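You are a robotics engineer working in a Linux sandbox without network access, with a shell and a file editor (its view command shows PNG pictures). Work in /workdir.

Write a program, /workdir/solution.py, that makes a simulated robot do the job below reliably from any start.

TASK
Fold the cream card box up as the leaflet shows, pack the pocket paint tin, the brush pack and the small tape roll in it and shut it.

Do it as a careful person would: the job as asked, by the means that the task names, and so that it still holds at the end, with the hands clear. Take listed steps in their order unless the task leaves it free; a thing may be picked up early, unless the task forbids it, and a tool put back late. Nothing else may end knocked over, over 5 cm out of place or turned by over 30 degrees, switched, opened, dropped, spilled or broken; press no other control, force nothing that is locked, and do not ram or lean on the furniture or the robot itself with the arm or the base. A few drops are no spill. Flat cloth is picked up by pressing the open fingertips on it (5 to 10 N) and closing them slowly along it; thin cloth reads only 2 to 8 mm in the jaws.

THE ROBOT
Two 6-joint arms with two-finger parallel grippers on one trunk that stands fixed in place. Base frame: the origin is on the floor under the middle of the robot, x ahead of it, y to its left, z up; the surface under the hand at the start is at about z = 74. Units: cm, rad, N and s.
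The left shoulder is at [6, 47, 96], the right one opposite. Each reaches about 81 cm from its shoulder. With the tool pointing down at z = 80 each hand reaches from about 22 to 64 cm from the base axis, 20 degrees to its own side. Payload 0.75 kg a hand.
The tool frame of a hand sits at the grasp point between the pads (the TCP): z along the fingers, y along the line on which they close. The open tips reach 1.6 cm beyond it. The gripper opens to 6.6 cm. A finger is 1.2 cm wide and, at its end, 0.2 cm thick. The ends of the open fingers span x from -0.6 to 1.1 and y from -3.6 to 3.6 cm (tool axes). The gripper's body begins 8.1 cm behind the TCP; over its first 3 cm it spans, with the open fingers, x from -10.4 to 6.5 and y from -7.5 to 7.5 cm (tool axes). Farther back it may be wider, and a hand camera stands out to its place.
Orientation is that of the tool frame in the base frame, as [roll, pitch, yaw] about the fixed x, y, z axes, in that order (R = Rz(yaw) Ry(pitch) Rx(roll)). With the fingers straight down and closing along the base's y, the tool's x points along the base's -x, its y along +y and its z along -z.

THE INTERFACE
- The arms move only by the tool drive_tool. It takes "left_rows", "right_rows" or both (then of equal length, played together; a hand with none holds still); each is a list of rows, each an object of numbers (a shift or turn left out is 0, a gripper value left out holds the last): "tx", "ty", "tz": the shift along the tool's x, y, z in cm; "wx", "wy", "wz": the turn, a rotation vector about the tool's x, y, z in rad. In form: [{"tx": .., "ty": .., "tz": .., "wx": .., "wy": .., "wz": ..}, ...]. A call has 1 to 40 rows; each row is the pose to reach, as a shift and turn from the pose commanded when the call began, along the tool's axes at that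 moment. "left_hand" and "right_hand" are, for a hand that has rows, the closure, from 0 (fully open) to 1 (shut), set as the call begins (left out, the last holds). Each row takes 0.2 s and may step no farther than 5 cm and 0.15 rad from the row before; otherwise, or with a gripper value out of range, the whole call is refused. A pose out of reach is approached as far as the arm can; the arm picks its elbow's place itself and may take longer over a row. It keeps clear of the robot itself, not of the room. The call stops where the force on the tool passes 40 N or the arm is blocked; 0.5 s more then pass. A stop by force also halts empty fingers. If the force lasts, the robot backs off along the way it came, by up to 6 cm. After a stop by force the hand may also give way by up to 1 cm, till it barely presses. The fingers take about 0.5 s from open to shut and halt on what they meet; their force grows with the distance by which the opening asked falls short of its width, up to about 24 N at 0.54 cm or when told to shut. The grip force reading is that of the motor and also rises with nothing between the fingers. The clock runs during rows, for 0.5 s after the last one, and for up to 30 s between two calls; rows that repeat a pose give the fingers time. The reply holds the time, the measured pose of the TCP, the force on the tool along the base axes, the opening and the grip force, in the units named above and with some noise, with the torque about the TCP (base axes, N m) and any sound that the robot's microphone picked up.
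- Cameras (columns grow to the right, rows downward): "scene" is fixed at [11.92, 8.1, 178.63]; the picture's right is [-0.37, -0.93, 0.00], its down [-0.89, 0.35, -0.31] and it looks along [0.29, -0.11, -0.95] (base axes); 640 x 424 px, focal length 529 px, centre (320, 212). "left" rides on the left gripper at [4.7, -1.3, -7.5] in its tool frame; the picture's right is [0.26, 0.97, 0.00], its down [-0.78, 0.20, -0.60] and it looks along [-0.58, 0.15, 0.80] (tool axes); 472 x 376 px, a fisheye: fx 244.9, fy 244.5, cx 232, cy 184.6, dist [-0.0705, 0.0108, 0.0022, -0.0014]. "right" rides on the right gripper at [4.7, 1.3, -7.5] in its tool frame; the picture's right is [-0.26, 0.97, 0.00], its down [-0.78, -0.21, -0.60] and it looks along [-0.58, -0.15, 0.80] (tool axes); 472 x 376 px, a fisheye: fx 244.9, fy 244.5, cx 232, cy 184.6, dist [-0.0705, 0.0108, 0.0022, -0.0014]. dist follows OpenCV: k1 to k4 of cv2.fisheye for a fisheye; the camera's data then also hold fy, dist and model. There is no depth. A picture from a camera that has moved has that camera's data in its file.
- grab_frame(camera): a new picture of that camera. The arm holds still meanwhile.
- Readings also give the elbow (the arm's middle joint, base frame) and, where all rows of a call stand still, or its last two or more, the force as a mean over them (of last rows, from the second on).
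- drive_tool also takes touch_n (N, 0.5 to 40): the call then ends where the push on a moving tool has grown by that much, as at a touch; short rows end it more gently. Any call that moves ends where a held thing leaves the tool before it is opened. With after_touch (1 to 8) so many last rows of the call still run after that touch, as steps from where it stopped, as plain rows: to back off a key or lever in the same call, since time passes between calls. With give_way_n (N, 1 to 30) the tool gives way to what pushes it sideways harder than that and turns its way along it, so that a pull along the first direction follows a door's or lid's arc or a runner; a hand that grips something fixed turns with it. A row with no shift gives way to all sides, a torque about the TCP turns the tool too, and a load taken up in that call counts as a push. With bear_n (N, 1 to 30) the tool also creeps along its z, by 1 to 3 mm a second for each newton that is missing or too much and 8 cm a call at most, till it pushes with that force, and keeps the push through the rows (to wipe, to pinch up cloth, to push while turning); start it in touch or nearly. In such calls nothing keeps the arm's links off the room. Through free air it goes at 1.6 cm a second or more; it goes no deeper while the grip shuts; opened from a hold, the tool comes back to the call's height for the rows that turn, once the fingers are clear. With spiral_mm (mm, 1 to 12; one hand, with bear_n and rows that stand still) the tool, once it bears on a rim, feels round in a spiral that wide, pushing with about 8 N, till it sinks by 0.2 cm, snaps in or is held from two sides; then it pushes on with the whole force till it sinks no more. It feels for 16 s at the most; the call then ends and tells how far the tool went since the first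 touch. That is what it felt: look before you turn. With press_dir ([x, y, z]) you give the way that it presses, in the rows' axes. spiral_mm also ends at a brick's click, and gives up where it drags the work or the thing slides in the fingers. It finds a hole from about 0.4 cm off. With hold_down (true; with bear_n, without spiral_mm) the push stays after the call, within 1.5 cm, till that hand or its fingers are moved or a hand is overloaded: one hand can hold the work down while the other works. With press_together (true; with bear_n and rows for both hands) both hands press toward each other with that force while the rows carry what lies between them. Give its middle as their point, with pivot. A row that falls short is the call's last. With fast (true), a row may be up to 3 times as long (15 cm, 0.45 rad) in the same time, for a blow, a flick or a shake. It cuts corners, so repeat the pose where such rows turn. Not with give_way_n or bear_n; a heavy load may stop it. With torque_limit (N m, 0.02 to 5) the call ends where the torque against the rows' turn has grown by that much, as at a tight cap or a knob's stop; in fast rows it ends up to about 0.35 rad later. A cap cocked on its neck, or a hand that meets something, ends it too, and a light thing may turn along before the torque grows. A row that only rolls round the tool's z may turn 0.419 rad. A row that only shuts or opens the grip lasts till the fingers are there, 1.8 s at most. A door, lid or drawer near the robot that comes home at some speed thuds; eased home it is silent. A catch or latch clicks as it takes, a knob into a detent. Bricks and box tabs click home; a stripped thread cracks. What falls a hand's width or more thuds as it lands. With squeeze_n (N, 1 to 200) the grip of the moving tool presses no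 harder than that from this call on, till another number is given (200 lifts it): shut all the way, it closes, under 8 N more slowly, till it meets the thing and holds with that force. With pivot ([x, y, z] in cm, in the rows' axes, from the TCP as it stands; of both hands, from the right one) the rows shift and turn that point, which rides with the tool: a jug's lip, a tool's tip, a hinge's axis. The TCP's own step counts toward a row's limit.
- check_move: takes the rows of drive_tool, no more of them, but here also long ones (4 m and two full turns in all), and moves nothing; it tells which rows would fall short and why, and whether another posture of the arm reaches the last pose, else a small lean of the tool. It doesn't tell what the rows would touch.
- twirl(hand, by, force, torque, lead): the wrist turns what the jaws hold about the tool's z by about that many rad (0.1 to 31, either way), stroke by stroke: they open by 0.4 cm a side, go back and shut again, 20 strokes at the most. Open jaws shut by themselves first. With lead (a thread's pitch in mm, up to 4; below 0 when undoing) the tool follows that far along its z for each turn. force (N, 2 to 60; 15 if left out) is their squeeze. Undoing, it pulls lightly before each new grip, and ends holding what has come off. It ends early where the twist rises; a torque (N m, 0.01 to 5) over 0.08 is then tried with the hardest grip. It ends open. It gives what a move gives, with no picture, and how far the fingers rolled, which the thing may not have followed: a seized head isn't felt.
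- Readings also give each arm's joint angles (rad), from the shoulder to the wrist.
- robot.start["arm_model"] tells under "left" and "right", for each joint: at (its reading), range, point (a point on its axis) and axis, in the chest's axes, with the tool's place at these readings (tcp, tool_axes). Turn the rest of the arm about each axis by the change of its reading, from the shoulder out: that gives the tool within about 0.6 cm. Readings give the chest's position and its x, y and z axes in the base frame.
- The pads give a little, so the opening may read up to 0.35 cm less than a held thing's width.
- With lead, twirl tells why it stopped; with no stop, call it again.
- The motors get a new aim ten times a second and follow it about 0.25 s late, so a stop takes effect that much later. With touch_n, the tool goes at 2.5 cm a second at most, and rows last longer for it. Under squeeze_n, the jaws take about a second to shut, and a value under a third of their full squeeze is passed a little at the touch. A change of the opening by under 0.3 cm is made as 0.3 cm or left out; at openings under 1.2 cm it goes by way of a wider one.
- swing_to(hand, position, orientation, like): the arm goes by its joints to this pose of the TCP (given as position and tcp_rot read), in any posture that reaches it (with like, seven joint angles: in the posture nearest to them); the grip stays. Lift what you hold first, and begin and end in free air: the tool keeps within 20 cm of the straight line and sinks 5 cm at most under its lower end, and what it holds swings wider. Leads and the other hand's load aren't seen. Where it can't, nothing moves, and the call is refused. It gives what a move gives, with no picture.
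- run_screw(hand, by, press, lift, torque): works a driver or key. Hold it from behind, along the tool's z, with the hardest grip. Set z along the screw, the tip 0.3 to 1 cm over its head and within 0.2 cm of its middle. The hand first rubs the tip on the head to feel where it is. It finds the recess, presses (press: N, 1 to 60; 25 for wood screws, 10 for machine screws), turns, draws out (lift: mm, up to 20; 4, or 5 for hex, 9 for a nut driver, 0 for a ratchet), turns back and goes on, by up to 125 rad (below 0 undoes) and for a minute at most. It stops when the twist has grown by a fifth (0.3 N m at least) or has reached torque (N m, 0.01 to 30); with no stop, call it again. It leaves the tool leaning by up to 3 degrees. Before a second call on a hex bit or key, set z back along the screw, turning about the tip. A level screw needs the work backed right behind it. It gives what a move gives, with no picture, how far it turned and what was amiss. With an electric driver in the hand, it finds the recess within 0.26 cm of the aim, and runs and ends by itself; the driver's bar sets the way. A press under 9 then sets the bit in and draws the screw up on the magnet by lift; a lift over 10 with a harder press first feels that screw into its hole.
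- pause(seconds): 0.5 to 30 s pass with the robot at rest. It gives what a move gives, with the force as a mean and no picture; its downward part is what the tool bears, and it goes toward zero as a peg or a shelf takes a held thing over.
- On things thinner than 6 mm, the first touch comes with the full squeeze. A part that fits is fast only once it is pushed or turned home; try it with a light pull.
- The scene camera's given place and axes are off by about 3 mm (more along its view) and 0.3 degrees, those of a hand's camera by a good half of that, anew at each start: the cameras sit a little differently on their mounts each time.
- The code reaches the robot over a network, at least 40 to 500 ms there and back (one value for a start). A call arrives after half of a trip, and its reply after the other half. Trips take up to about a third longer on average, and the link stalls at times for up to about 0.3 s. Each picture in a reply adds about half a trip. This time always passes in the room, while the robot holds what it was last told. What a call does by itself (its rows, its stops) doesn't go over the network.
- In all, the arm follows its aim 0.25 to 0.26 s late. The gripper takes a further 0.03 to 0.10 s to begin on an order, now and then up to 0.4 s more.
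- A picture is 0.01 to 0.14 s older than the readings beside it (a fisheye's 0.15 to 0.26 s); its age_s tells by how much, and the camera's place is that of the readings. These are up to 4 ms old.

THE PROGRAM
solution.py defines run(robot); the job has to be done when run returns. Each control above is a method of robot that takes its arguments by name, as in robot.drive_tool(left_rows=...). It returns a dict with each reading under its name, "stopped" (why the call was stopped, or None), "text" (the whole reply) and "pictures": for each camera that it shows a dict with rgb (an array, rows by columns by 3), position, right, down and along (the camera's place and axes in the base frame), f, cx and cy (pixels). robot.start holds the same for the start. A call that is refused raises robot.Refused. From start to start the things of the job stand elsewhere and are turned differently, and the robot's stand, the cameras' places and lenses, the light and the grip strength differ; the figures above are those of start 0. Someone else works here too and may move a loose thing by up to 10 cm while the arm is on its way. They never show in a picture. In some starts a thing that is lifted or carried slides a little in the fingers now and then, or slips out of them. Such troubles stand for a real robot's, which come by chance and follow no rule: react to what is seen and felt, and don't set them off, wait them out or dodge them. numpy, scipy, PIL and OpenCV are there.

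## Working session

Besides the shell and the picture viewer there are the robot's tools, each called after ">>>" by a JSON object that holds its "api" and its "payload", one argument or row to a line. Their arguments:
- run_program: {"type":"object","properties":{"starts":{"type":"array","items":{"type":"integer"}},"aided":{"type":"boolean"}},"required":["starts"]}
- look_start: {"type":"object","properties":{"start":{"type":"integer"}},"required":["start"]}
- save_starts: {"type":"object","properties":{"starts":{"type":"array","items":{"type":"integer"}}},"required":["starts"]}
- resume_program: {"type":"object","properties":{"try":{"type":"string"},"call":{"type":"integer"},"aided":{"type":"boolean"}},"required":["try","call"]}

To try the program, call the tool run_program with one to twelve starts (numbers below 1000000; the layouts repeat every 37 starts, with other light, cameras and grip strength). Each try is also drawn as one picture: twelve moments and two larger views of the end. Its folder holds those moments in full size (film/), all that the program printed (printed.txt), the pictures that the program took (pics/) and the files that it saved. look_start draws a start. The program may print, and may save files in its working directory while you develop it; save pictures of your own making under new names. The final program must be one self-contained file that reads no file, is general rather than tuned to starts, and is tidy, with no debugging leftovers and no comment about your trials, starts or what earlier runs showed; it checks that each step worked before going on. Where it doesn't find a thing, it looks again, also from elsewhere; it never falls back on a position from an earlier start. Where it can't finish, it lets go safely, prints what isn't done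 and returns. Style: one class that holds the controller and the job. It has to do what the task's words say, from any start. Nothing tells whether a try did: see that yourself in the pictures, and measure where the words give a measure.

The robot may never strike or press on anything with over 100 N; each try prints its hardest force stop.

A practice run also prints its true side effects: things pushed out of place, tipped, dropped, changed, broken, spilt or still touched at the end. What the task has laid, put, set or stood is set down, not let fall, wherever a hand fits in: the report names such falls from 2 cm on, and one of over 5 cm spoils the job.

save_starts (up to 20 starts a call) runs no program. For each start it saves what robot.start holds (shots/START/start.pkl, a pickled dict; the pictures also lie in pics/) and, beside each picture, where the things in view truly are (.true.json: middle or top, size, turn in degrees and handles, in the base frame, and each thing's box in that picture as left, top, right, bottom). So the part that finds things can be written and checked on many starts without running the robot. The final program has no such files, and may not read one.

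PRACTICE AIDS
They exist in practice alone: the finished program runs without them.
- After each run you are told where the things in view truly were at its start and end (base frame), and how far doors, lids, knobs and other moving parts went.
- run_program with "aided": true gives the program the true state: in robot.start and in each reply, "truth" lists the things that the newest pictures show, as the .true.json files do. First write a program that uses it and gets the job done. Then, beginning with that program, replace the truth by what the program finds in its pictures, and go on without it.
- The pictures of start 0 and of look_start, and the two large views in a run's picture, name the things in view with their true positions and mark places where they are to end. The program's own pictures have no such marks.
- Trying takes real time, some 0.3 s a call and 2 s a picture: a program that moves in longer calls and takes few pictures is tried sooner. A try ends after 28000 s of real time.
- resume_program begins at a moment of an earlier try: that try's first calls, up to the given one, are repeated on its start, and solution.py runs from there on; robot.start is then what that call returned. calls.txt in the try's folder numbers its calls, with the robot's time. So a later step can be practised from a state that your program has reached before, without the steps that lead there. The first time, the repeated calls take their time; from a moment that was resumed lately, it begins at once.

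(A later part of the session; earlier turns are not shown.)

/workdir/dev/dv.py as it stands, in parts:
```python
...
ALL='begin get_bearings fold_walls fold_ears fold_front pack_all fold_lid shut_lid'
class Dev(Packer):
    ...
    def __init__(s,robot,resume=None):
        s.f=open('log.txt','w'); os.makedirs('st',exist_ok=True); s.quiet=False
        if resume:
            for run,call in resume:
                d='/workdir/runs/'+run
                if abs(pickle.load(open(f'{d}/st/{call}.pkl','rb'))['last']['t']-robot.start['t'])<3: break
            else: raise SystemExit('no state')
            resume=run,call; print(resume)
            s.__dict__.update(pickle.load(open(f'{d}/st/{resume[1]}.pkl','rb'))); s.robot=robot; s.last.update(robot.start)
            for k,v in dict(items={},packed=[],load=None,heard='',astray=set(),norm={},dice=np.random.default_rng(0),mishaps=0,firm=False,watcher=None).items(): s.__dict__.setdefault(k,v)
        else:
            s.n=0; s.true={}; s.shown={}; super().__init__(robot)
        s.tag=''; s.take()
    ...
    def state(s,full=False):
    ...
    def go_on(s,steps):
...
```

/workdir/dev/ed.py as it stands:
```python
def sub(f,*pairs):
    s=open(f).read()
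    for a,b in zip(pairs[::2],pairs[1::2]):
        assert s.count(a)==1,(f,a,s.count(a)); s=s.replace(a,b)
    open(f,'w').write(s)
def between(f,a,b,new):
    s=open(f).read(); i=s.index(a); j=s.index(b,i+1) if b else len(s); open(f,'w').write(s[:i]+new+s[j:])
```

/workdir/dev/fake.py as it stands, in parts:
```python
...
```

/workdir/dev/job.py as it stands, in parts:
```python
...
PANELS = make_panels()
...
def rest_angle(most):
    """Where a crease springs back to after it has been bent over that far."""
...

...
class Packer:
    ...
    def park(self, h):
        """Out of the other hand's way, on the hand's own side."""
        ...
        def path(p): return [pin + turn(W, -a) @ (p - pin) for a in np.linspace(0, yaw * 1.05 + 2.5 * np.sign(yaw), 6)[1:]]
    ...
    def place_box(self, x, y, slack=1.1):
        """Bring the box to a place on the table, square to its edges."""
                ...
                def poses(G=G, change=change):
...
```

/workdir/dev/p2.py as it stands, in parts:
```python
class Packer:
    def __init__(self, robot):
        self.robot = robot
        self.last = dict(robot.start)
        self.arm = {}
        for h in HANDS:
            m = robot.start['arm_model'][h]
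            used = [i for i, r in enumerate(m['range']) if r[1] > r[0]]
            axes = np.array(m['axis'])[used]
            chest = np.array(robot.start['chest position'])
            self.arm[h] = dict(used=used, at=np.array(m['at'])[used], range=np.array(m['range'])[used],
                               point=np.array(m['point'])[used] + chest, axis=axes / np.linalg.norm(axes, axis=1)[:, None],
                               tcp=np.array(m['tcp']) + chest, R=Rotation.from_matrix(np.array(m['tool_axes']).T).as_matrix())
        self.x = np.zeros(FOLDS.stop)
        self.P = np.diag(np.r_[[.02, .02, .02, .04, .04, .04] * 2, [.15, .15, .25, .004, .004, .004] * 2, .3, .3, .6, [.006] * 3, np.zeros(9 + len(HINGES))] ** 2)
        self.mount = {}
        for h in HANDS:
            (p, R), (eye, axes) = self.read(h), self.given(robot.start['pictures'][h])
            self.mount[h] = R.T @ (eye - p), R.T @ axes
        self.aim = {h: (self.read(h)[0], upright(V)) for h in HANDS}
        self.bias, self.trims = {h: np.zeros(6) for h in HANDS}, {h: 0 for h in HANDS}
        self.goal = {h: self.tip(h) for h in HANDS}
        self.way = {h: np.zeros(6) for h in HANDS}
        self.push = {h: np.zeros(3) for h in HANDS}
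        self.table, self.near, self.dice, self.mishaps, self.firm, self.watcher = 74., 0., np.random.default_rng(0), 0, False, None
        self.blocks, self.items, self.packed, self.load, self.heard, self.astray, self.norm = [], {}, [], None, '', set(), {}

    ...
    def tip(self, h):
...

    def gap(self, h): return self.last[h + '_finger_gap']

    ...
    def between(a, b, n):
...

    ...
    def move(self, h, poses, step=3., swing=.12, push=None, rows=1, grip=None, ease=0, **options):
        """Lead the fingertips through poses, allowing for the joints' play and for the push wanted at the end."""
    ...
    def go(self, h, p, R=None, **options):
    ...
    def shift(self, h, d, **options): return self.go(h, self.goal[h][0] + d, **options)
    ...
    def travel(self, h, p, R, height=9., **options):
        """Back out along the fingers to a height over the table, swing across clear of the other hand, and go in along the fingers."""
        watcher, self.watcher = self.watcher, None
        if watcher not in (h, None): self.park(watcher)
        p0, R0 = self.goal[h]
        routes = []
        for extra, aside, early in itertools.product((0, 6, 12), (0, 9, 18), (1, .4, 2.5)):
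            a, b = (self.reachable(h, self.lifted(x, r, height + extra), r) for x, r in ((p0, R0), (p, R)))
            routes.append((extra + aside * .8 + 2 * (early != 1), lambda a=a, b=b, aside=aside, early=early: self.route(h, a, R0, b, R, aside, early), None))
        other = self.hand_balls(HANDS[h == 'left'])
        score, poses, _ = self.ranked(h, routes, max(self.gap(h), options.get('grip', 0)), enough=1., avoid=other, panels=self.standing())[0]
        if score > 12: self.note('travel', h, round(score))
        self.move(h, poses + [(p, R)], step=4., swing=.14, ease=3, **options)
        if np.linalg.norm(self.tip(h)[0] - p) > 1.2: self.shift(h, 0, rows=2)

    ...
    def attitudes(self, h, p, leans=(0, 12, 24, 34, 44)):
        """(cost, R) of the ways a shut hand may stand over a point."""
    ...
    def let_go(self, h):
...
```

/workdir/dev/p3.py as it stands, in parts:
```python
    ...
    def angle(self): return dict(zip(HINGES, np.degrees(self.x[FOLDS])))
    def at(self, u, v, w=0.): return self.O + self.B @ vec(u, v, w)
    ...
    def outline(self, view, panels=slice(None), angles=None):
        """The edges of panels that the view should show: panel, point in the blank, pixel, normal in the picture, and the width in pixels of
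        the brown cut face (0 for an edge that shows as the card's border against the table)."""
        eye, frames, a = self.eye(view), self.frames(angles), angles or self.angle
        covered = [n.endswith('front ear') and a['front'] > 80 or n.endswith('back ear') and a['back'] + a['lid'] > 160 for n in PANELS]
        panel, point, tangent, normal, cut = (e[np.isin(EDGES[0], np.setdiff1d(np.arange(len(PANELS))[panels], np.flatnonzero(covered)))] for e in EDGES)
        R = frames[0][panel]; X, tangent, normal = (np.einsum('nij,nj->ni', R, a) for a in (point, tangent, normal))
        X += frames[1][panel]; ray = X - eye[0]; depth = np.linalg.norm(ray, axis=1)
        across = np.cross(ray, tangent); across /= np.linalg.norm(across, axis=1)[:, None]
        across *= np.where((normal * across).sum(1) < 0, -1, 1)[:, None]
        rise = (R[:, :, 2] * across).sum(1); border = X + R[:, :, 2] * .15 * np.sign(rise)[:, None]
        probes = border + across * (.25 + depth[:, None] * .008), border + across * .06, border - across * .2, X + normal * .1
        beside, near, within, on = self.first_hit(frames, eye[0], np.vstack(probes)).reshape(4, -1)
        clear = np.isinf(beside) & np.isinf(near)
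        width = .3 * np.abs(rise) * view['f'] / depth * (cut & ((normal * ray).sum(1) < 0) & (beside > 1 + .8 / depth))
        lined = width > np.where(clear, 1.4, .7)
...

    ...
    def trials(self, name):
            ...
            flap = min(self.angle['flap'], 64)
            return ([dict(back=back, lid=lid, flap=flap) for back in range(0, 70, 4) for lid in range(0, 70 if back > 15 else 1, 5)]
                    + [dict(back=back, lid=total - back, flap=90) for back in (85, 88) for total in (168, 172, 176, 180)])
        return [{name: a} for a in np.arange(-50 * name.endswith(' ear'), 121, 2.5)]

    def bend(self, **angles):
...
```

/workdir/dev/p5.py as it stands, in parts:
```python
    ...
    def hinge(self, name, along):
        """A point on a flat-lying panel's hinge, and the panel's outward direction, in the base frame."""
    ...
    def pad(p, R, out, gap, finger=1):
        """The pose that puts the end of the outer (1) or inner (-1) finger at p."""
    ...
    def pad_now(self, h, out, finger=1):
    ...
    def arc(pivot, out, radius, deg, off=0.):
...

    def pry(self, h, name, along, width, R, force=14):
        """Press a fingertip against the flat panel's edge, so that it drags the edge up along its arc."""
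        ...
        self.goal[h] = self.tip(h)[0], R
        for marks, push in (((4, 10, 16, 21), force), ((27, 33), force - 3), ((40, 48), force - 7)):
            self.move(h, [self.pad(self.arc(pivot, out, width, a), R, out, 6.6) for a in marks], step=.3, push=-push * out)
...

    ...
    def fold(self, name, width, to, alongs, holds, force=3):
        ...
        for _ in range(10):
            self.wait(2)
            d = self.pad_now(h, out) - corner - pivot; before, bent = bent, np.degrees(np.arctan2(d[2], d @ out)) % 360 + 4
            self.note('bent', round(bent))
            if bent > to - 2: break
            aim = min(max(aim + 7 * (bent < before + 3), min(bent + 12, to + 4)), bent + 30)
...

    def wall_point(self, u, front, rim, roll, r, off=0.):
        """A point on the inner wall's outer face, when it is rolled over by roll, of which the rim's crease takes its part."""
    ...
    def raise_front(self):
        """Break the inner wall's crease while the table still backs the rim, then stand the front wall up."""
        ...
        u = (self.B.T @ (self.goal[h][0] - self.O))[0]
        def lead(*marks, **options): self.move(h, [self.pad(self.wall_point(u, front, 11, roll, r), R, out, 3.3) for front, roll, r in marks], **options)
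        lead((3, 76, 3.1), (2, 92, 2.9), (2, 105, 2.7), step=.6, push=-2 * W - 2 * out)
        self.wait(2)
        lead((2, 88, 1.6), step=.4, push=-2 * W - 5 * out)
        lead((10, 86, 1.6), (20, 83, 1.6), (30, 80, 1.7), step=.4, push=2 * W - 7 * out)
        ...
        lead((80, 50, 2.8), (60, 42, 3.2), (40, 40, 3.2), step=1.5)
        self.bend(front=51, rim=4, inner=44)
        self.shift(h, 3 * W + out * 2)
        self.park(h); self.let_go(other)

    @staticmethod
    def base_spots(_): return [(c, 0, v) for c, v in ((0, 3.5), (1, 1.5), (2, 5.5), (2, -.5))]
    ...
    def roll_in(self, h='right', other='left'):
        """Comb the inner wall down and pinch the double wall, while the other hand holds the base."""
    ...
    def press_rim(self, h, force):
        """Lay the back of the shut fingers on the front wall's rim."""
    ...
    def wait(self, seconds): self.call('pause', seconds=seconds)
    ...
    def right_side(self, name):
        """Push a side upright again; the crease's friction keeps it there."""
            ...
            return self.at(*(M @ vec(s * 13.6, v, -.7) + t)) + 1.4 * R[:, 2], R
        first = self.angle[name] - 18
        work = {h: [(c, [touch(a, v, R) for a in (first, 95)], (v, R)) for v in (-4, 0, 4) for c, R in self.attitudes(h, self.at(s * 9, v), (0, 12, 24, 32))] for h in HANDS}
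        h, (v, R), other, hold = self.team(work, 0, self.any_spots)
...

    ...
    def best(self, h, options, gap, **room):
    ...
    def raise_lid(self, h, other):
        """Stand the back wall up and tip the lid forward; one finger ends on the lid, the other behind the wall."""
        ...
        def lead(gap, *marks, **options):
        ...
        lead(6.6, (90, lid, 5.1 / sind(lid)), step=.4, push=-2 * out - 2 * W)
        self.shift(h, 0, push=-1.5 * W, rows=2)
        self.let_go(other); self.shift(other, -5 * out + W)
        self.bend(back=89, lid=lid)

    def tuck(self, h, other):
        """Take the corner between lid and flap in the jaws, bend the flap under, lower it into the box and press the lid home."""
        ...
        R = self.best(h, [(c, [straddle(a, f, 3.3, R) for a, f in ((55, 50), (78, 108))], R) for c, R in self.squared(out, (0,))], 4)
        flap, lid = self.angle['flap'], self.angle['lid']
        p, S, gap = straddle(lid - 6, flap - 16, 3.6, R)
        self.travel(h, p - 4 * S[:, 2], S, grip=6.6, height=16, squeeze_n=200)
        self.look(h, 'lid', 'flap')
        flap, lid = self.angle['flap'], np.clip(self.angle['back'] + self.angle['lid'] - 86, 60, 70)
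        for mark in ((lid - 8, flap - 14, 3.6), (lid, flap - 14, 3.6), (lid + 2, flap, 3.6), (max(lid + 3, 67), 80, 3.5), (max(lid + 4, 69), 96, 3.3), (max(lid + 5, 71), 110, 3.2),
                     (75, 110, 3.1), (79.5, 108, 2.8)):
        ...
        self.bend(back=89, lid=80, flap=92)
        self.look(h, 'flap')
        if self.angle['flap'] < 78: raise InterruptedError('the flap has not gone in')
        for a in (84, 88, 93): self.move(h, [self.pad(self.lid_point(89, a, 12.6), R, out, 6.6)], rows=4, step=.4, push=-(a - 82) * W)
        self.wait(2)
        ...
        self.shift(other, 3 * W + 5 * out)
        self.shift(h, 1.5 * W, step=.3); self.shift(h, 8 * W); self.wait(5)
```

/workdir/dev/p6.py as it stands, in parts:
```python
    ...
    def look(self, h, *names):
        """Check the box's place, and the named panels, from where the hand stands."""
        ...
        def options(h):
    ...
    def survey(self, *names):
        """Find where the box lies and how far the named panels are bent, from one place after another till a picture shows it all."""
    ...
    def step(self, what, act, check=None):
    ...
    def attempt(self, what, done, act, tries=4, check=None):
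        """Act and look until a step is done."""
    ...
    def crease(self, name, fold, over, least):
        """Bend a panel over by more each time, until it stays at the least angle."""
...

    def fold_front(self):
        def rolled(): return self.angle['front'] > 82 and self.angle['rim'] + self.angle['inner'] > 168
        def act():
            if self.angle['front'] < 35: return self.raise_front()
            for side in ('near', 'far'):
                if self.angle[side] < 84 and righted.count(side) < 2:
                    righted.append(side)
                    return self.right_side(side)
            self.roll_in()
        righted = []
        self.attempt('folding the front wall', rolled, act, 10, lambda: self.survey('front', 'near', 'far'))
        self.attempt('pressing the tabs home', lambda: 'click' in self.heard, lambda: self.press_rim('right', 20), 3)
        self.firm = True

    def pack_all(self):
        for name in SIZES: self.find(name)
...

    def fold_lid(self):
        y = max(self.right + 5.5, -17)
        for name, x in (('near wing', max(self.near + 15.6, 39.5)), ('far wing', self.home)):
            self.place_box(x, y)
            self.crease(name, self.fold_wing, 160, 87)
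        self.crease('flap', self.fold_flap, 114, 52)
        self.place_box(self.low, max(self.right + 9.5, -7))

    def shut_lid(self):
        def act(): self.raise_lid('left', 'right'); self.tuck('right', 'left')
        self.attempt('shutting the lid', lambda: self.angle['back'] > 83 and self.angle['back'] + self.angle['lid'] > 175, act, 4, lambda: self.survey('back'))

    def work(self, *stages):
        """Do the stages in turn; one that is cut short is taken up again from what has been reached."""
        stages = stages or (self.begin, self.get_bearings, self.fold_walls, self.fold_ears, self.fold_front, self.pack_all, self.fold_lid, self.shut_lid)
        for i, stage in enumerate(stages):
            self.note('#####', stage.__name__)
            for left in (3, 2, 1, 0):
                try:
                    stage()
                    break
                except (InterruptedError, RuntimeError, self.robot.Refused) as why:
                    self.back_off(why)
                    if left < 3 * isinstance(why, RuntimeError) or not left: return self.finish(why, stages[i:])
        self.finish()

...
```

```bash
cd /workdir/dev; cat > e6.py <<'EOF'
from ed import sub, between
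sub('p2.py','''        self.move(h, poses + [(p, R)], step=4., swing=.14, ease=3, **options)
''','''        if p0[2] < self.table + 6 and options.get('grip', 0) > self.gap(h) + 1: self.move(h, [poses.pop(0)])
        self.move(h, poses + [(p, R)], step=4., swing=.14, ease=3, **options)
''')
sub('p3.py','''        covered = [n.endswith('front ear') and a['front'] > 80 or n.endswith('back ear') and a['back'] + a['lid'] > 160 for n in PANELS]
''','''        covered = [n.endswith('front ear') and a['front'] > 80 or n.endswith(('back ear', 'wing', 'flap', 'inner')) and a['back'] + a['lid'] > 160 for n in PANELS]
''',
'''            return ([dict(back=back, lid=lid, flap=flap) for back in range(0, 70, 4) for lid in range(0, 70 if back > 15 else 1, 5)]
                    + [dict(back=back, lid=total - back, flap=90) for back in (85, 88) for total in (168, 172, 176, 180)])
''','''            return ([dict(back=back, lid=lid, flap=flap) for back in range(0, 49, 2) for lid in range(0, 57 if back > 42 else back // 2 + 1, 2)]
                    + [dict(back=88, lid=lid, flap=88) for lid in (78, 83, 88, 93) if self.angle['lid'] > 70])
''')
sub('p5.py','''        first = self.angle[name] - 18
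        work =''','''        first = min(self.angle[name], 78) - 18
        work =''',
'''        self.shift(h, 0, push=-1.5 * W, rows=2)
        self.let_go(other); self.shift(other, -5 * out + W)
        self.bend(back=89, lid=lid)
''','''        self.shift(h, 0, push=-1.5 * W, rows=2)
        self.bend(back=89, lid=lid)
        if self.tip(h)[0][2] > self.goal[h][0][2] + .7: raise InterruptedError('the lid does not come down')
        self.let_go(other); self.shift(other, -5 * out + W)
''',
'''        flap, lid = self.angle['flap'], self.angle['lid']
        p, S, gap''','''        flap, lid = np.clip(self.angle['flap'], 60, 70), self.angle['lid']
        p, S, gap''',
'''        self.look(h, 'lid', 'flap')
        flap, lid = self.angle['flap'], np.clip(self.angle['back'] + self.angle['lid'] - 86, 60, 70)
''','''        lid = max(lid + 3, 60)
''',
'''        self.look(h, 'flap')
        if self.angle['flap'] < 78: raise InterruptedError('the flap has not gone in')
''','',
'''        self.wait(2)
        self.bend(back=88, lid=92, flap=88)
''','''        self.wait(2)
        if self.pad_now(h, out)[2] > self.table + 6.2: raise InterruptedError('the flap has not gone in')
        self.bend(back=88, lid=93, flap=88)
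''',
'''self.shift(h, 8 * W); self.wait(5)''','''self.shift(h, 8 * W); self.wait(5)

    def press_lid(self, h='right'):
        p = self.at(0, -4.5, 5.1)
        R = self.best(h, [(c, [(p, R)], R) for c, R in self.attitudes(h, p)], 0)
        self.travel(h, p + 6 * W, R, grip=0, height=12)
        self.go(h, p, step=.4, push=-10 * W); self.wait(2)
        self.bend(back=88, lid=93)
        self.let_go(h); self.wait(5)''')
between('p6.py','    def fold_front','    def pack_all','''    def fold_front(self):
        def rolled(): return self.angle['front'] > 82 and self.angle['rim'] + self.angle['inner'] > 168
        def roll(): return self.raise_front() if self.angle['front'] < 35 else self.roll_in()
        def check(): self.survey('front')
        self.attempt('raising the front wall', lambda: self.angle['front'] > 35, self.raise_front, 5, check)
        for side in () if rolled() else ('near', 'far'):
            self.bend(**{side: min(self.angle[side], 79)})
            self.attempt(f'righting the {side} side', lambda: self.angle[side] > 85, lambda: self.right_side(side), 3, lambda: self.survey(side))
        self.attempt('rolling the front wall in', rolled, roll, 5, check)
        self.attempt('pressing the tabs home', lambda: 'click' in self.heard, lambda: self.press_rim('right', 20), 3)
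        self.firm = True

''')
between('p6.py','    def fold_lid','    def work','''    def fold_lid(self):
        y = max(self.right + 5.5, -17)
        wings = {'near wing': max(self.near + 15.6, 39.5), 'far wing': self.home}
        for _ in range(3):
            for name, x in wings.items():
                if self.angle[name] <= 89: self.place_box(x, y)
                self.crease(name, self.fold_wing, 162, 89)
            self.crease('flap', self.fold_flap, 114, 52)
            self.place_box(self.low, max(self.right + 9.5, -7))
            self.survey(*wings)
            if all(self.angle[name] > 89 for name in wings): return

    def shut_lid(self):
        def bent(): return self.angle['back'] + self.angle['lid']
        def act():
            if bent() > 160: return self.press_lid()
            try:
                self.raise_lid('left', 'right'); self.tuck('right', 'left')
            except InterruptedError:
                if self.angle['back'] > 48: self.bend(back=46, lid=rest_angle(self.angle['lid']), flap=62)
                raise
        self.attempt('shutting the lid', lambda: bent() > 173, act, 5, lambda: self.survey('back'))

''')
EOF
python3 e6.py; ./mk; python3 t41.py back 18/923 3/1126 3/1129 3/1082 18/878 1/849 1/885 1/891 1/897 1/903
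```

```text
18 923l [0.04 1.43 0.19] 101/118 112/178 bk=88+0 lid=95-7 1.3s 
       88/88/88:0 89/79/88:-7 48/40/64:-21 48/56/64:-25 48/32/64:-38 48/48/64:-40
3 1126l [0.55 0.69 0.22] 111/118 117/145 bk=88+3 lid=95-11 nw=97+4 fw=98+5 1.4s 
       89/82/88:0 88/93/88:-2 44/56/64:-49 48/32/64:-50 48/39/64:-54 44/48/64:-57
3 1129l [0.72 0.43 0.08] 104/126 116/140 fr=89+5 bk=88+0 nw=97+4 fw=98+5 1.6s 
       89/85/88:0 88/93/88:-0 46/44/64:-25 48/56/64:-42 48/36/64:-58 6/2/64:-74
3 1082r NO [ 0.68 -0.71 -4.45] 56/72 155/304 bk=46+43 lid=29+26 fw=99+5 1.7s 
       2/0/64:0 40/18/64:-5 45/10/64:-7 48/2/64:-12 48/20/64:-14 33/14/64:-15
18 878l [0.43 0.02 0.62] 62/75 204/293 bk=47-2 F=92+6 1.8s 
       47/29/60:0 47/48/60:-53 48/38/61:-53 46/56/61:-54 38/12/61:-83 46/6/61:-84
1 849r [ 0.55 -0.16 -0.76] 39/52 168/269 bk=44-22 lid=19-18 nw=83+5 F=92+6 1.7s 
       20/1/59:0 17/7/59:-0 26/13/59:-1 28/4/59:-5 12/-0/59:-9 36/0/59:-9
1 885l [-1.06  1.47  0.13] 22/23 124/157 bk=45-1 lid=20+5 flap=60-7 1.6s 
       46/26/57:0 46/54/57:-15 46/36/57:-28 44/46/57:-33 0/0/57:-35 12/6/57:-36
1 891l [ 0.64 -2.   -0.09] 21/28 120/159 bk=45-1 lid=20-5 flap=60+6 N=91+5 1.3s 
       42/12/57:0 48/4/57:-2 49/57/57:-4 49/46/57:-12 49/37/57:-15 44/22/59:-17
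1 897r [-0.24 -0.11  0.44] 143/192 bk=45+0 1.0s 
       48/22/57:0 45/29/57:-36 46/56/57:-38 48/10/57:-39 40/18/57:-42 36/0/57:-42
1 903l NO [ 0.04  0.45 -2.74] 24/26 18/100 bk=45+44 lid=20+35 1.2s 
       48/56/57:0 46/36/57:-9 44/44/57:-22 48/24/57:-32 48/0/57:-48 32/16/57:-50
```

```bash
cd /workdir/runs; for d in 04[0-9]_start* 051_start*; do l=$(tail -3 $d/printed.txt | grep -o "bk=[0-9.]*\|lid=[0-9.]*\|flap=[0-9.]*" | tr '\n' ' '); [ -n "$l" ] && echo $d $l; done | grep "lid=[6-9]"
```

```text
049_start18 bk=88.0 lid=95.0 flap=85.0
051_start18 bk=88.0 lid=95.0 flap=85.0
051_start3 bk=88.0 lid=95.0 flap=85.0
```

```bash
cd /workdir/dev; cat > e6.py <<'EOF'
from ed import sub, between
sub('p5.py','''        if self.pad_now(h, out)[2] > self.table + 6.2: raise InterruptedError('the flap has not gone in')
        self.bend(back=88, lid=93, flap=88)
''','''        self.bend(back=88, lid=93, flap=88)
        self.shut = self.pad_now(h, out)[2] < self.table + 5.8
''','''        self.bend(back=88, lid=93)
        self.let_go(h); self.wait(5)''','''        self.bend(back=88, lid=93)
        self.shut = self.tip(h)[0][2] < self.table + 5.8
        self.let_go(h); self.wait(5)''','''push=-10 * W); self.wait(2)
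''','''push=-14 * W); self.wait(2)
''')
sub('p6.py','lambda: bent() > 173, act','lambda: self.shut and bent() > 160, act')
sub('p2.py',"self.mishaps, self.firm, self.watcher = 74., 0., np.random.default_rng(0), 0, False, None","self.mishaps, self.firm, self.shut, self.watcher = 74., 0., np.random.default_rng(0), 0, False, False, None")
sub('dv.py','firm=False,watcher','firm=False,shut=False,watcher')
EOF
python3 e6.py; ./mk; cat > ../solution.py <<'EOF'
import sys; sys.path.insert(0,'/workdir/dev')
from dv import *
def run(robot):
    c=Dev(robot,[('051_start2',418),('051_start2',510),('051_start18',404)]); c.digits=0
    c.step('raise',c.raise_front,lambda:c.survey('front'))
    print(c.state(True))
EOF
```

```text
(no output)
```

>>> {"api": "resume_program", "payload": {
  "try": "051_start2",
  "call": 510,
  "aided": true
}}

```text
start 2: the program ran to its end; ended at 1389 s after 31 calls; force stops 0; side effects: none; picture: runs/059_start2/film.png
truly, at the start (base frame, cm): cream card box middle [38.2, 12.1, 74.1], turned 18.0 degrees; pocket paint tin middle [53.0, -14.2, 74.8], turned -125.0 degrees; cream card box inside top [38.1, 12.3, 74.3], turned 18.0 degrees; brush pack middle [39.9, -17.3, 74.8], turned -121.0 degrees; small tape roll middle [27.9, -18.0, 74.9], turned -41.0 degrees; cream card box left side middle [27.6, 8.7, 74.1], turned to 0.0 degrees (shut 90.0, open 0.0); cream card box back wall middle [34.9, 22.2, 74.1], turned to -0.0 degrees (shut 90.0, open 0.0); cream card box left back ear middle [24.4, 18.7, 74.1], turned to 0.0 degrees (shut 90.0, open 0.0); cream card box front wall middle [41.5, 2.0, 74.1], turned to -0.0 degrees (shut 90.0, open 0.0); cream card box left front ear middle [31.0, -1.6, 74.1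], turned to -0.0 degrees (shut 90.0, open 0.0); cream card box right side middle [48.8, 15.6, 74.1], turned to 0.0 degrees (shut 90.0, open 0.0); cream card box wall top middle [42.4, -0.6, 74.1], turned to -0.0 degrees (shut 90.0, open 0.0); cream card box inner wall middle [43.2, -3.3, 74.1], turned to 0.0 degrees (shut 90.0, open 0.0); cream card box right back ear middle [45.5, 25.6, 74.1], turned to 0.0 degrees (shut 90.0, open 0.0); cream card box lid middle [31.8, 31.8, 74.1], turned to 0.0 degrees (shut 90.0, open 0.0); cream card box left lid wing middle [22.1, 29.0, 74.1], turned to 0.0 degrees (shut 90.0, open 0.0)
truly, at the end (base frame, cm): cream card box middle [39.0, 6.6, 74.2], turned 4.0 degrees; pocket paint tin middle [53.0, -14.2, 74.8], turned -125.0 degrees; cream card box inside top [38.9, 6.8, 74.3], turned 4.0 degrees; brush pack middle [40.0, -21.0, 74.8], turned 179.0 degrees; small tape roll middle [27.9, -18.0, 74.9], turned -41.0 degrees; cream card box lid flap middle [36.7, 36.9, 74.2], turned to 0.0 degrees (shut 90.0, open 0.0); cream card box left front ear middle [33.2, -1.8, 77.2], turned to 87.3 degrees (shut 90.0, open 0.0); cream card box left lid wing middle [27.3, 26.9, 74.2], turned to 0.0 degrees (shut 90.0, open 0.0); grey paint pot middle [30.5, 53.8, 75.2], turned 90.0 degrees; cream card box inner wall middle [40.0, -8.0, 77.0], turned to 59.9 degrees (shut 90.0, open 0.0); cream card box lid middle [37.4, 27.3, 74.1], turned to 0.0 degrees (shut 90.0, open 0.0); violet paint pot middle [37.1, 53.8, 75.2], turned 90.0 degrees; cream card box wall top middle [40.0, -6.7, 74.8], turned to 0.2 degrees (shut 90.0, open 0.0); cream card box right front ear middle [45.8, -0.9, 77.1], turned to 86.3 degrees (shut 90.0, open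 0.0); cream card box front wall middle [39.7, -4.0, 74.4], turned to 6.7 degrees (shut 90.0, open 0.0); cream card box left side middle [29.8, 5.9, 76.6], turned to 77.7 degrees (shut 90.0, open 0.0)
truly, parts that move: cream card box left side turns from 90 (shut) to 0 (open) degrees: 0 at the start, 0 to 77.7 on the way, 77.7 at the end; cream card box back wall turns from 90 (shut) to 0 (open) degrees: -0 at the start, -0 to -0 on the way, -0 at the end; cream card box left back ear turns from 90 (shut) to 0 (open) degrees: 0 at the start, 0 to 95.3 on the way, 95.3 at the end; cream card box front wall turns from 90 (shut) to 0 (open) degrees: -0 at the start, -0 to 18.9 on the way, 6.7 at the end; cream card box left front ear turns from 90 (shut) to 0 (open) degrees: -0 at the start, -0 to 87.3 on the way, 87.3 at the end; cream card box right side turns from 90 (shut) to 0 (open) degrees: 0 at the start, 0 to 78.9 on the way, 78.9 at the end; cream card box wall top turns from 90 (shut) to 0 (open) degrees: -0 at the start, -0 to 7.7 on the way, 0.2 at the end; cream card box inner wall turns from 90 (shut) to 0 (open) degrees: 0 at the start, 0 to 103.9 on the way, 59.9 at the end
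('051_start2', 510)
N=78.0 nb=95.0 fr=7.0 nf=87.0 F=79.0 in=60.0 fb=82.0 ff=86.0 B=39.0,6.6,0.1/4/0
```

```bash
cd /workdir/dev; sed 's/\.0\b//g; s/ B=[^ ]*//' ../runs/059_start2/log.txt | grep -v "^ *trim" | tail -32 | cut -c1-130
```

```text
#516  l -0.1,5.5,1.3 e-0.1,0,0.1 F1,-1,3 g0 | 
#517  l -0.3,5.6,0.4 e-0.3,0.1,0 F-2,3,12 g0 |
#518  l -0.3,5.6,0.4 e-0.3,0.1,0 F6,-5,30 g0 |
#519  l -0.3,5.6,0.4 e-0.3,0.1,0 F3,6,30 g0 | 
#520  r -0.2,-17.2,7.5 e-0.1,-0.1,-0.1 F-8,-6,2 g6.6 |
#521 wait | 
#522  pic right | 
    see right 95 124 7 spread 6 
    vis look [0.5 0.4 0.3] fb=82+8 
#523  r -0.3,-15.6,3.9 e-0.3,-0.2,0 F-2,-3,4 g3.3 | 
#524  r -0.4,-15.7,2.7 e-0.4,-0.3,-0.4 F-4,-5,3 g3.3 | 
#525  r -0.1,-13.5,3.1 e-0.1,0.4,0.1 F-7,-8,2 g3.3 | fr=8 rim=1 in=62
#526  r -0.1,-11.8,3.2 e-0,-0.2,-0.2 F-9,-13,4 g3.3 | fr=6 rim=6 in=97
#527 wait | in=98
#528  r -0.1,-11.9,2.5 e-0.1,0.5,0.2 F3,1,6 g3.3 | fr=-0 in=104
#529  r -0,-9.9,5.7 e0,1,0.7 F0,-3,-5 g3.3 | fr=19 rim=8 in=99
#530  r -0.6,-3.6,7.1 e-0.5,1.1,0.3 F-10,-13,1 g3.3 | fr=7 rim=0 in=60
#531 wait | 
#532  r -0.1,-11.4,7.1 e-0.1,0.1,-0.1 F10,11,-3 g3.3 | 
#533  r -0.1,-13.4,10.1 e-0.1,0.2,-0.1 F8,9,-3 g3.3 | 
#534  r -11.5,-24.2,17.2 e-0.1,0,0.2 F6,8,-2 g3.3 | 
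#535  r -11.4,-24.3,17.2 e0.1,-0.1,0.2 F7,6,-0 g6.6 | 
#536  l -0.2,5.4,1.5 e-0.2,0.1,0.1 F-1,1,-6 g0 |
#537 SURVEY l -7,33.5,16.9 e0.1,-0.1,-0.1 F7,-4,-1 g0 | 
#538  l -7.1,33.6,17.1 e0,0,0.1 F5,-4,-2 g6.6 | 
#539  r -5.8,-11.4,23.7 e0.1,0.1,0 F-7,-9,-4 g6.6 | 
#540 wait | 
#541  pic right | 
    see right 103 168 7 spread 7.3 
    see right 154 231 1 spread 2.4 
    vis survey [0.3 0.1 0.3] fr=7+6 in=60-7 fb=82+8 
    STATE N=78 nb=95 fr=7 nf=87 F=79 in=60 fb=82 ff=86
```

```bash
cd /workdir/dev; cat > e6.py <<'EOF'
from ed import sub, between
between('p5.py','    def pry(self','        for marks, push in (((4, 10','''    def bear(self, h, name, along, width, R, gap, force):
        """Set a fingertip on the table and press it against a flat panel's edge; gives the point that the tip then has to swing about."""
        pivot, out = self.hinge(name, along)
        edge = pivot + out * width; edge[2] = self.table
        self.go(h, *self.pad(edge + out * .8 + W * 1.5, R, out, gap), step=1.5, ease=2)
        self.go(h, *self.pad(edge + out * .7 + W * (.5 * abs(R[2, 0]) + .1), R, out, gap), step=.4, push=-5 * W)
        edge[2] = self.pad_now(h, out)[2]
        self.go(h, *self.pad(edge + out * .1, R, out, gap), step=.3, push=-4 * W - 5 * out)
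        self.shift(h, 0, push=-force * out - 3 * W, rows=5)
        self.goal[h] = self.tip(h)[0], R
        return self.pad_now(h, out) - out * width, out

    def pry(self, h, name, along, width, R, force):
        """Drag a flat panel's edge up along its arc with the fingertip."""
        pivot, out = self.bear(h, name, along, width, R, 6.6, force)
''')
between('p5.py','''        lead((2, 88, 1.6), step=.4''','''        self.bend(front=51''','''        pivot, _ = self.bear(h, 'front', u, 5.75, R, 3.3, 14)
        for marks, push in (((4, 10, 16, 21), 14), ((27, 33, 40), 10), ((50, 62, 75), 5)):
            self.move(h, [self.pad(self.arc(pivot, out, 5.6, a) - W * np.interp(a, (30, 75), (0, 1.2)), R, out, 3.3) for a in marks], step=.3, push=-push * out)
            self.wait(1.5)
        self.go(h, *self.pad(self.at(u, -8.2, 4.2), R, out, 3.3), step=.4, push=-5 * out)
        self.wait(4)
        self.move(h, [self.pad(self.at(u, v, w), R, out, 3.3) for v, w in ((-10, 4.5), (-12.5, 5.5))], step=1.)
''')
sub('p5.py','''        self.shift(h, 3 * W + out * 2)
        self.park(h); self.let_go(other)

    @staticmethod''','''        self.shift(h, 5 * W)
        self.park(h); self.let_go(other)

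    @staticmethod''',
'''        def lead(*marks, **options): self.move(h, [self.pad(self.wall_point(u, front, 11, roll, r), R, out, 3.3) for front, roll, r in marks], **options)
        lead((3, 76, 3.1), (2, 92, 2.9), (2, 105, 2.7), step=.6, push=-2 * W - 2 * out)
''','''        self.move(h, [self.pad(self.wall_point(u, 2, 11, roll, r), R, out, 3.3) for roll, r in ((76, 3.1), (92, 2.9), (105, 2.7))], step=.6, push=-2 * W - 2 * out)
''')
EOF
python3 e6.py; ./mk; sed -n '/def raise_front/,/staticmethod/p' p5.py
```

```text
    def raise_front(self):
        """Break the inner wall's crease while the table still backs the rim, then stand the front wall up."""
        sweep = [(0, 1.5), (-4, 5.5), (-8.5, 6)]
        h, other, _, out, R = self.start_fold('inner', 4.64, (-2, 0, 2), sweep, self.base_spots, hands=('right',), aside=0)
        u = (self.B.T @ (self.goal[h][0] - self.O))[0]
        self.move(h, [self.pad(self.wall_point(u, 2, 11, roll, r), R, out, 3.3) for roll, r in ((76, 3.1), (92, 2.9), (105, 2.7))], step=.6, push=-2 * W - 2 * out)
        self.wait(2)
        pivot, _ = self.bear(h, 'front', u, 5.75, R, 3.3, 14)
        for marks, push in (((4, 10, 16, 21), 14), ((27, 33, 40), 10), ((50, 62, 75), 5)):
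            self.move(h, [self.pad(self.arc(pivot, out, 5.6, a) - W * np.interp(a, (30, 75), (0, 1.2)), R, out, 3.3) for a in marks], step=.3, push=-push * out)
            self.wait(1.5)
        self.go(h, *self.pad(self.at(u, -8.2, 4.2), R, out, 3.3), step=.4, push=-5 * out)
        self.wait(4)
        self.move(h, [self.pad(self.at(u, v, w), R, out, 3.3) for v, w in ((-10, 4.5), (-12.5, 5.5))], step=1.)
        self.bend(front=51, rim=4, inner=44)
        self.shift(h, 5 * W)
        self.park(h); self.let_go(other)

    @staticmethod
```

>>> {"api": "resume_program", "payload": {
  "try": "051_start2",
  "call": 510,
  "aided": true
}}

```text
start 2: the program ran to its end; ended at 1423 s after 47 calls; force stops 0; side effects: none; picture: runs/060_start2/film.png
truly, at the start (base frame, cm): cream card box middle [38.2, 12.1, 74.1], turned 18.0 degrees; pocket paint tin middle [53.0, -14.2, 74.8], turned -125.0 degrees; cream card box inside top [38.1, 12.3, 74.3], turned 18.0 degrees; brush pack middle [39.9, -17.3, 74.8], turned -121.0 degrees; small tape roll middle [27.9, -18.0, 74.9], turned -41.0 degrees; cream card box left side middle [27.6, 8.7, 74.1], turned to 0.0 degrees (shut 90.0, open 0.0); cream card box back wall middle [34.9, 22.2, 74.1], turned to -0.0 degrees (shut 90.0, open 0.0); cream card box left back ear middle [24.4, 18.7, 74.1], turned to 0.0 degrees (shut 90.0, open 0.0); cream card box front wall middle [41.5, 2.0, 74.1], turned to -0.0 degrees (shut 90.0, open 0.0); cream card box left front ear middle [31.0, -1.6, 74.1], turned to -0.0 degrees (shut 90.0, open 0.0); cream card box right side middle [48.8, 15.6, 74.1], turned to 0.0 degrees (shut 90.0, open 0.0); cream card box wall top middle [42.4, -0.6, 74.1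], turned to -0.0 degrees (shut 90.0, open 0.0); cream card box inner wall middle [43.2, -3.3, 74.1], turned to 0.0 degrees (shut 90.0, open 0.0); cream card box right back ear middle [45.5, 25.6, 74.1], turned to 0.0 degrees (shut 90.0, open 0.0); cream card box lid middle [31.8, 31.8, 74.1], turned to 0.0 degrees (shut 90.0, open 0.0); cream card box left lid wing middle [22.1, 29.0, 74.1], turned to 0.0 degrees (shut 90.0, open 0.0)
truly, at the end (base frame, cm): cream card box middle [39.3, 6.4, 74.2], turned 5.0 degrees; pocket paint tin middle [53.0, -14.2, 74.8], turned -125.0 degrees; cream card box inside top [39.3, 6.6, 74.3], turned 5.0 degrees; brush pack middle [40.0, -21.0, 74.8], turned 179.0 degrees; small tape roll middle [27.9, -18.0, 74.9], turned -41.0 degrees; cream card box inner wall middle [40.4, -4.3, 81.1], turned to 47.9 degrees (shut 90.0, open 0.0); cream card box lid flap middle [36.5, 36.7, 74.2], turned to 0.0 degrees (shut 90.0, open 0.0); cream card box wall top middle [40.4, -4.7, 78.5], turned to -0.9 degrees (shut 90.0, open 0.0); cream card box left front ear middle [33.8, -2.1, 77.2], turned to 87.6 degrees (shut 90.0, open 0.0); cream card box left lid wing middle [27.3, 26.4, 74.2], turned to 0.0 degrees (shut 90.0, open 0.0); grey paint pot middle [30.5, 53.8, 75.2], turned 90.0 degrees; cream card box lid middle [37.4, 27.1, 74.1], turned to 0.0 degrees (shut 90.0, open 0.0); cream card box front wall middle [40.2, -3.1, 76.2], turned to 55.7 degrees (shut 90.0, open 0.0); violet paint pot middle [37.1, 53.8, 75.2], turned 90.0 degrees; cream card box left side middle [30.2, 5.6, 76.6], turned to 77.2 degrees (shut 90.0, open 0.0); cream card box right front ear middle [46.4, -0.9, 77.2], turned to 86.5 degrees (shut 90.0,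 open 0.0)
truly, parts that move: cream card box left side turns from 90 (shut) to 0 (open) degrees: 0 at the start, 0 to 77.7 on the way, 77.2 at the end; cream card box back wall turns from 90 (shut) to 0 (open) degrees: -0 at the start, -0 to -0 on the way, -0 at the end; cream card box left back ear turns from 90 (shut) to 0 (open) degrees: 0 at the start, 0 to 95.3 on the way, 95.3 at the end; cream card box front wall turns from 90 (shut) to 0 (open) degrees: -0 at the start, -0 to 98.8 on the way, 55.7 at the end; cream card box left front ear turns from 90 (shut) to 0 (open) degrees: -0 at the start, -0 to 132.4 on the way, 87.6 at the end; cream card box right side turns from 90 (shut) to 0 (open) degrees: 0 at the start, 0 to 78.9 on the way, 76.5 at the end; cream card box wall top turns from 90 (shut) to 0 (open) degrees: -0 at the start, -4.3 to 6.4 on the way, -0.9 at the end; cream card box inner wall turns from 90 (shut) to 0 (open) degrees: 0 at the start, 0 to 99.9 on the way, 47.9 at the end
('051_start2', 510)
N=77.0 nb=95.0 fr=56.0 nf=88.0 F=76.0 rim=-1.0 in=48.0 fb=82.0 ff=86.0 B=39.3,6.4,0.1/5/0
```

```bash
cd /workdir/dev; sed 's/\.0\b//g; s/ B=[^ ]*//' ../runs/060_start2/log.txt | grep -v "^ *trim" | tail -32 | cut -c1-130
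```

```text
#532  r 0.3,-11.3,3 e0.3,0.6,0.7 F-6,-20,2 g3.6 | fr=32 rim=4 in=66
#533 wait | fr=55 rim=2 in=60
#534  r -0.6,-9.4,4.1 e-0.5,1.6,0.4 F-8,-12,0 g3.3 | fr=60
#535 wait | fr=61
#536  r -0.5,-7.5,4.9 e-0.4,0.7,0.3 F-11,-15,3 g3.3 | fr=83 nf=88 rim=-1 in=45 ff=88
#537 wait | fr=84
#538  r -0.4,-6.2,4.8 e-0.3,0.3,0.4 F-14,-22,8 g3.4 | N=76 fr=97 nf=131 F=78 rim=-4 in=34 ff=139
#539 wait | N=73 fr=99 nf=132 F=76 in=32 ff=143
#540  r -0.3,-8.8,4.8 e-0.3,2.1,-0.9 F-0,-0,0 g3.3 | N=77 fr=69 nf=88 rim=-1 in=48 ff=86 stopped in row 5 (right hand): the held t
#541  l -0.3,5.4,0.4 e-0.2,0.1,0 F-9,14,30 g0 |
#542  r -0,-10.5,5.9 e-0,0.4,0.2 F9,10,-3 g3.3 | fr=56
#543  r -0.1,-10.6,10.9 e-0.1,0.3,0.2 F-1,-0,-5 g3.3 | 
#544  r -7.2,-33.2,25 e-0.1,-0.1,0.3 F8,5,1 g3.3 |
#545  r -11.9,-32,20.2 e0.2,0.1,0.2 F1,-1,3 g3.3 |
#546 wait |
    gauge right [ 0.16  0.03  0.18  0.63 -0.86  0.06]
#547  r -11.8,-24.2,16.7 e-0.3,-0,-0.3 F-5,-6,0 g3.3 | 
#548  r -11.7,-24.1,16.7 e-0.3,0.1,-0.3 F-7,-6,-2 g6.6 | 
#549  l 0.1,5,1.5 e0.2,-0.2,0.1 F-1,0,-6 g0 |
#550 SURVEY l -2.6,28.7,24.5 e0.1,-0.1,0.1 F6,-4,1 g0 | 
#551  l -7.3,27.6,20 e0.2,-0,-0 F-0,-0,2 g0 | 
#552 wait | 
    gauge left [ 0.08 -0.01 -0.15 -0.57 -0.39 -0.05]
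#553  l -7.1,33.5,17.3 e0,-0.1,0.3 F7,-3,0 g0 | 
#554  l -7.2,33.6,17.1 e-0.1,-0.1,0.1 F2,-0,4 g6.6 | 
#555  r -6,-11.4,23.4 e-0.2,0,-0.2 F-7,-10,-3 g6.6 | 
#556 wait | 
#557  pic right | 
    see right 125 181 7 spread 7.3 
    see right 204 286 1 spread 2.5 
    vis survey [1.1 0.1 0.9] fr=56-1 N=77+8 fb=82+8 
    STATE N=77 nb=95 fr=56 nf=88 F=76 rim=-1 in=48 fb=82 ff=86
```

```bash
cd /workdir/dev; sed 's/\.0\b//g; s/ B=[^ ]*//' ../runs/060_start2/log.txt | grep -A9 "^#523" | cut -c1-130; cat > e6.py <<'EOF'
from ed import sub, between
sub('p5.py','''R, out, gap), step=1.5, ease=2)
''','''R, out, gap), step=1.5, ease=2, grip=gap)
''')
between('p5.py','''        pivot, _ = self.bear(h, 'front\'''','''        self.bend(front=51''','''        pivot, _ = self.bear(h, 'front', u, 5.75, R, 5, 14)
        for marks, push in (((4, 10, 16, 21), 14), ((27, 33, 40), 9), ((50, 62, 72), 3)):
            self.move(h, [self.pad(self.arc(pivot, out, 5.6, a) - W * np.interp(a, (30, 72), (0, 1.2)), R, out, 5) for a in marks], step=.3, push=-push * out)
            self.wait(1.5)
        self.go(h, *self.pad(self.at(u, -8.6, 4.2), R, out, 5), step=.4, push=-2.5 * out)
        self.wait(4)
        self.move(h, [self.pad(self.at(u, v, w), R, out, 5) for v, w in ((-10, 4.5), (-13, 5.5))], step=1.)
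''')
EOF
python3 e6.py; ./mk; cat > ../solution.py <<'EOF'
import sys; sys.path.insert(0,'/workdir/dev')
from dv import *
def run(robot):
    c=Dev(robot); c.digits=0; c.rescue=False
    c.go_on(ALL)
EOF
python3 t38.py 051_start18 404 fold_front pack_all fold_lid shut_lid 2>&1 | tail -8
```

```text
#523  r -0.3,-15.6,3.9 e-0.3,-0.2,0 F-3,-4,3 g3.3 |
#524  r -0.2,-15.5,2.9 e-0.2,-0.1,-0.1 F3,1,3 g3.3 | 
#525  r -0.1,-13.5,3.1 e-0.1,0.4,0.1 F-7,-10,2 g3.3 | fr=8 rim=1 in=62
#526  r -0.1,-11.8,3.1 e-0.1,-0.3,-0.2 F-9,-13,4 g3.3 | fr=6 rim=6 in=97
#527 wait | in=100
#528  r -0.1,-13.1,1.8 e-0.1,-0,0.1 F7,8,-5 g3.3 | rim=2 in=66
#529  r -0.2,-13.2,0.3 e-0.1,-0.2,-0 F-4,-6,13 g3.3 | fr=2
#530  r -0.1,-12.6,0.3 e-0,-0.2,-0 F-11,-17,11 g3.4 | fr=3 rim=3 in=71
#531  r -0,-12.3,0.4 e0,0,0 F-11,-27,12 g3.6 | in=79
#532  r 0.3,-11.3,3 e0.3,0.6,0.7 F-6,-20,2 g3.6 | fr=32 rim=4 in=66
   team right 13 16 (0, 5.5) lean [0. 0. 1.]
   ridge 3 -5.5 [ 0.49 -0.17 -0.85] [ 0.  0. -1.]
   == rolling the front wall in
   team right 13 16 (0, 5.5) lean [0. 0. 1.]
   ridge 3 -5.5 [ 0.49 -0.17 -0.85] [ 0.  0. -1.]
   BACK OFF rolling the front wall in
Given up (rolling the front wall in). Not done: fold front, pack all, fold lid, shut lid
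1523.399999999997 75.14178323745728 [36.7  4.5 74. ] {'front': np.float64(90.0), 'rim': np.float64(29.999999999999996), 'inner': np.float64(80.0), 'back': np.float64(-0.0), 'lid': np.float64(-0.0), 'flap': np.float64(0.0), 'near': np.float64(91.0), 'near front ear': np.float64(85.6), 'near back ear': np.float64(92.9), 'near wing': np.float64(0.1), 'far': np.float64(91.0), 'far front ear': np.float64(83.1), 'far back ear': np.float64(96.3), 'far wing': np.float64(0.1)}
```

```bash
cd /workdir/dev; python3 t38.py 051_start18 650 fold_lid shut_lid 2>&1 | tail -12 | cut -c1-200
```

```text
    stage()
    ~~~~~^^
  File "/workdir/dev/job.py", line 1562, in shut_lid
    self.attempt('shutting the lid', lambda: self.shut and bent() > 160, act, 5, lambda: self.survey('back'))
    ~~~~~~~~~~~~^^^^^^^^^^^^^^^^^^^^^^^^^^^^^^^^^^^^^^^^^^^^^^^^^^^^^^^^^^^^^^^^^^^^^^^^^^^^^^^^^^^^^^^^^^^^^
  File "/workdir/dev/job.py", line 1469, in attempt
    if done(): return
       ~~~~^^
  File "/workdir/dev/job.py", line 1562, in <lambda>
    self.attempt('shutting the lid', lambda: self.shut and bent() > 160, act, 5, lambda: self.survey('back'))
                                             ^^^^^^^^^
AttributeError: 'D' object has no attribute 'shut'. Did you mean: 'shift'?
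```

```bash
cd /workdir/dev; grep -n "firm" t38.py t20.py fake.py | cut -c1-200; sed -i 's/firm=False/firm=False,shut=False/' t38.py; grep -q "shut=" t38.py || sed -i '0,/^c\.\|^c=/s//D.shut=False\n&/' t38.py; python3 t38.py 051_start18 650 fold_lid shut_lid 2>&1 | tail -8 | cut -c1-200
```

```text
   ##### shut_lid
   == shutting the lid
   best right 0
   best left 0
   best left 0
   best right 0
The box is folded, packed and shut.
362.40000000000015 59.76304578781128 [38. -7. 74.] {'front': np.float64(89.4), 'rim': np.float64(87.5), 'inner': np.float64(91.7), 'back': np.float64(88.0), 'lid': np.float64(93.0), 'flap': np.float64
```

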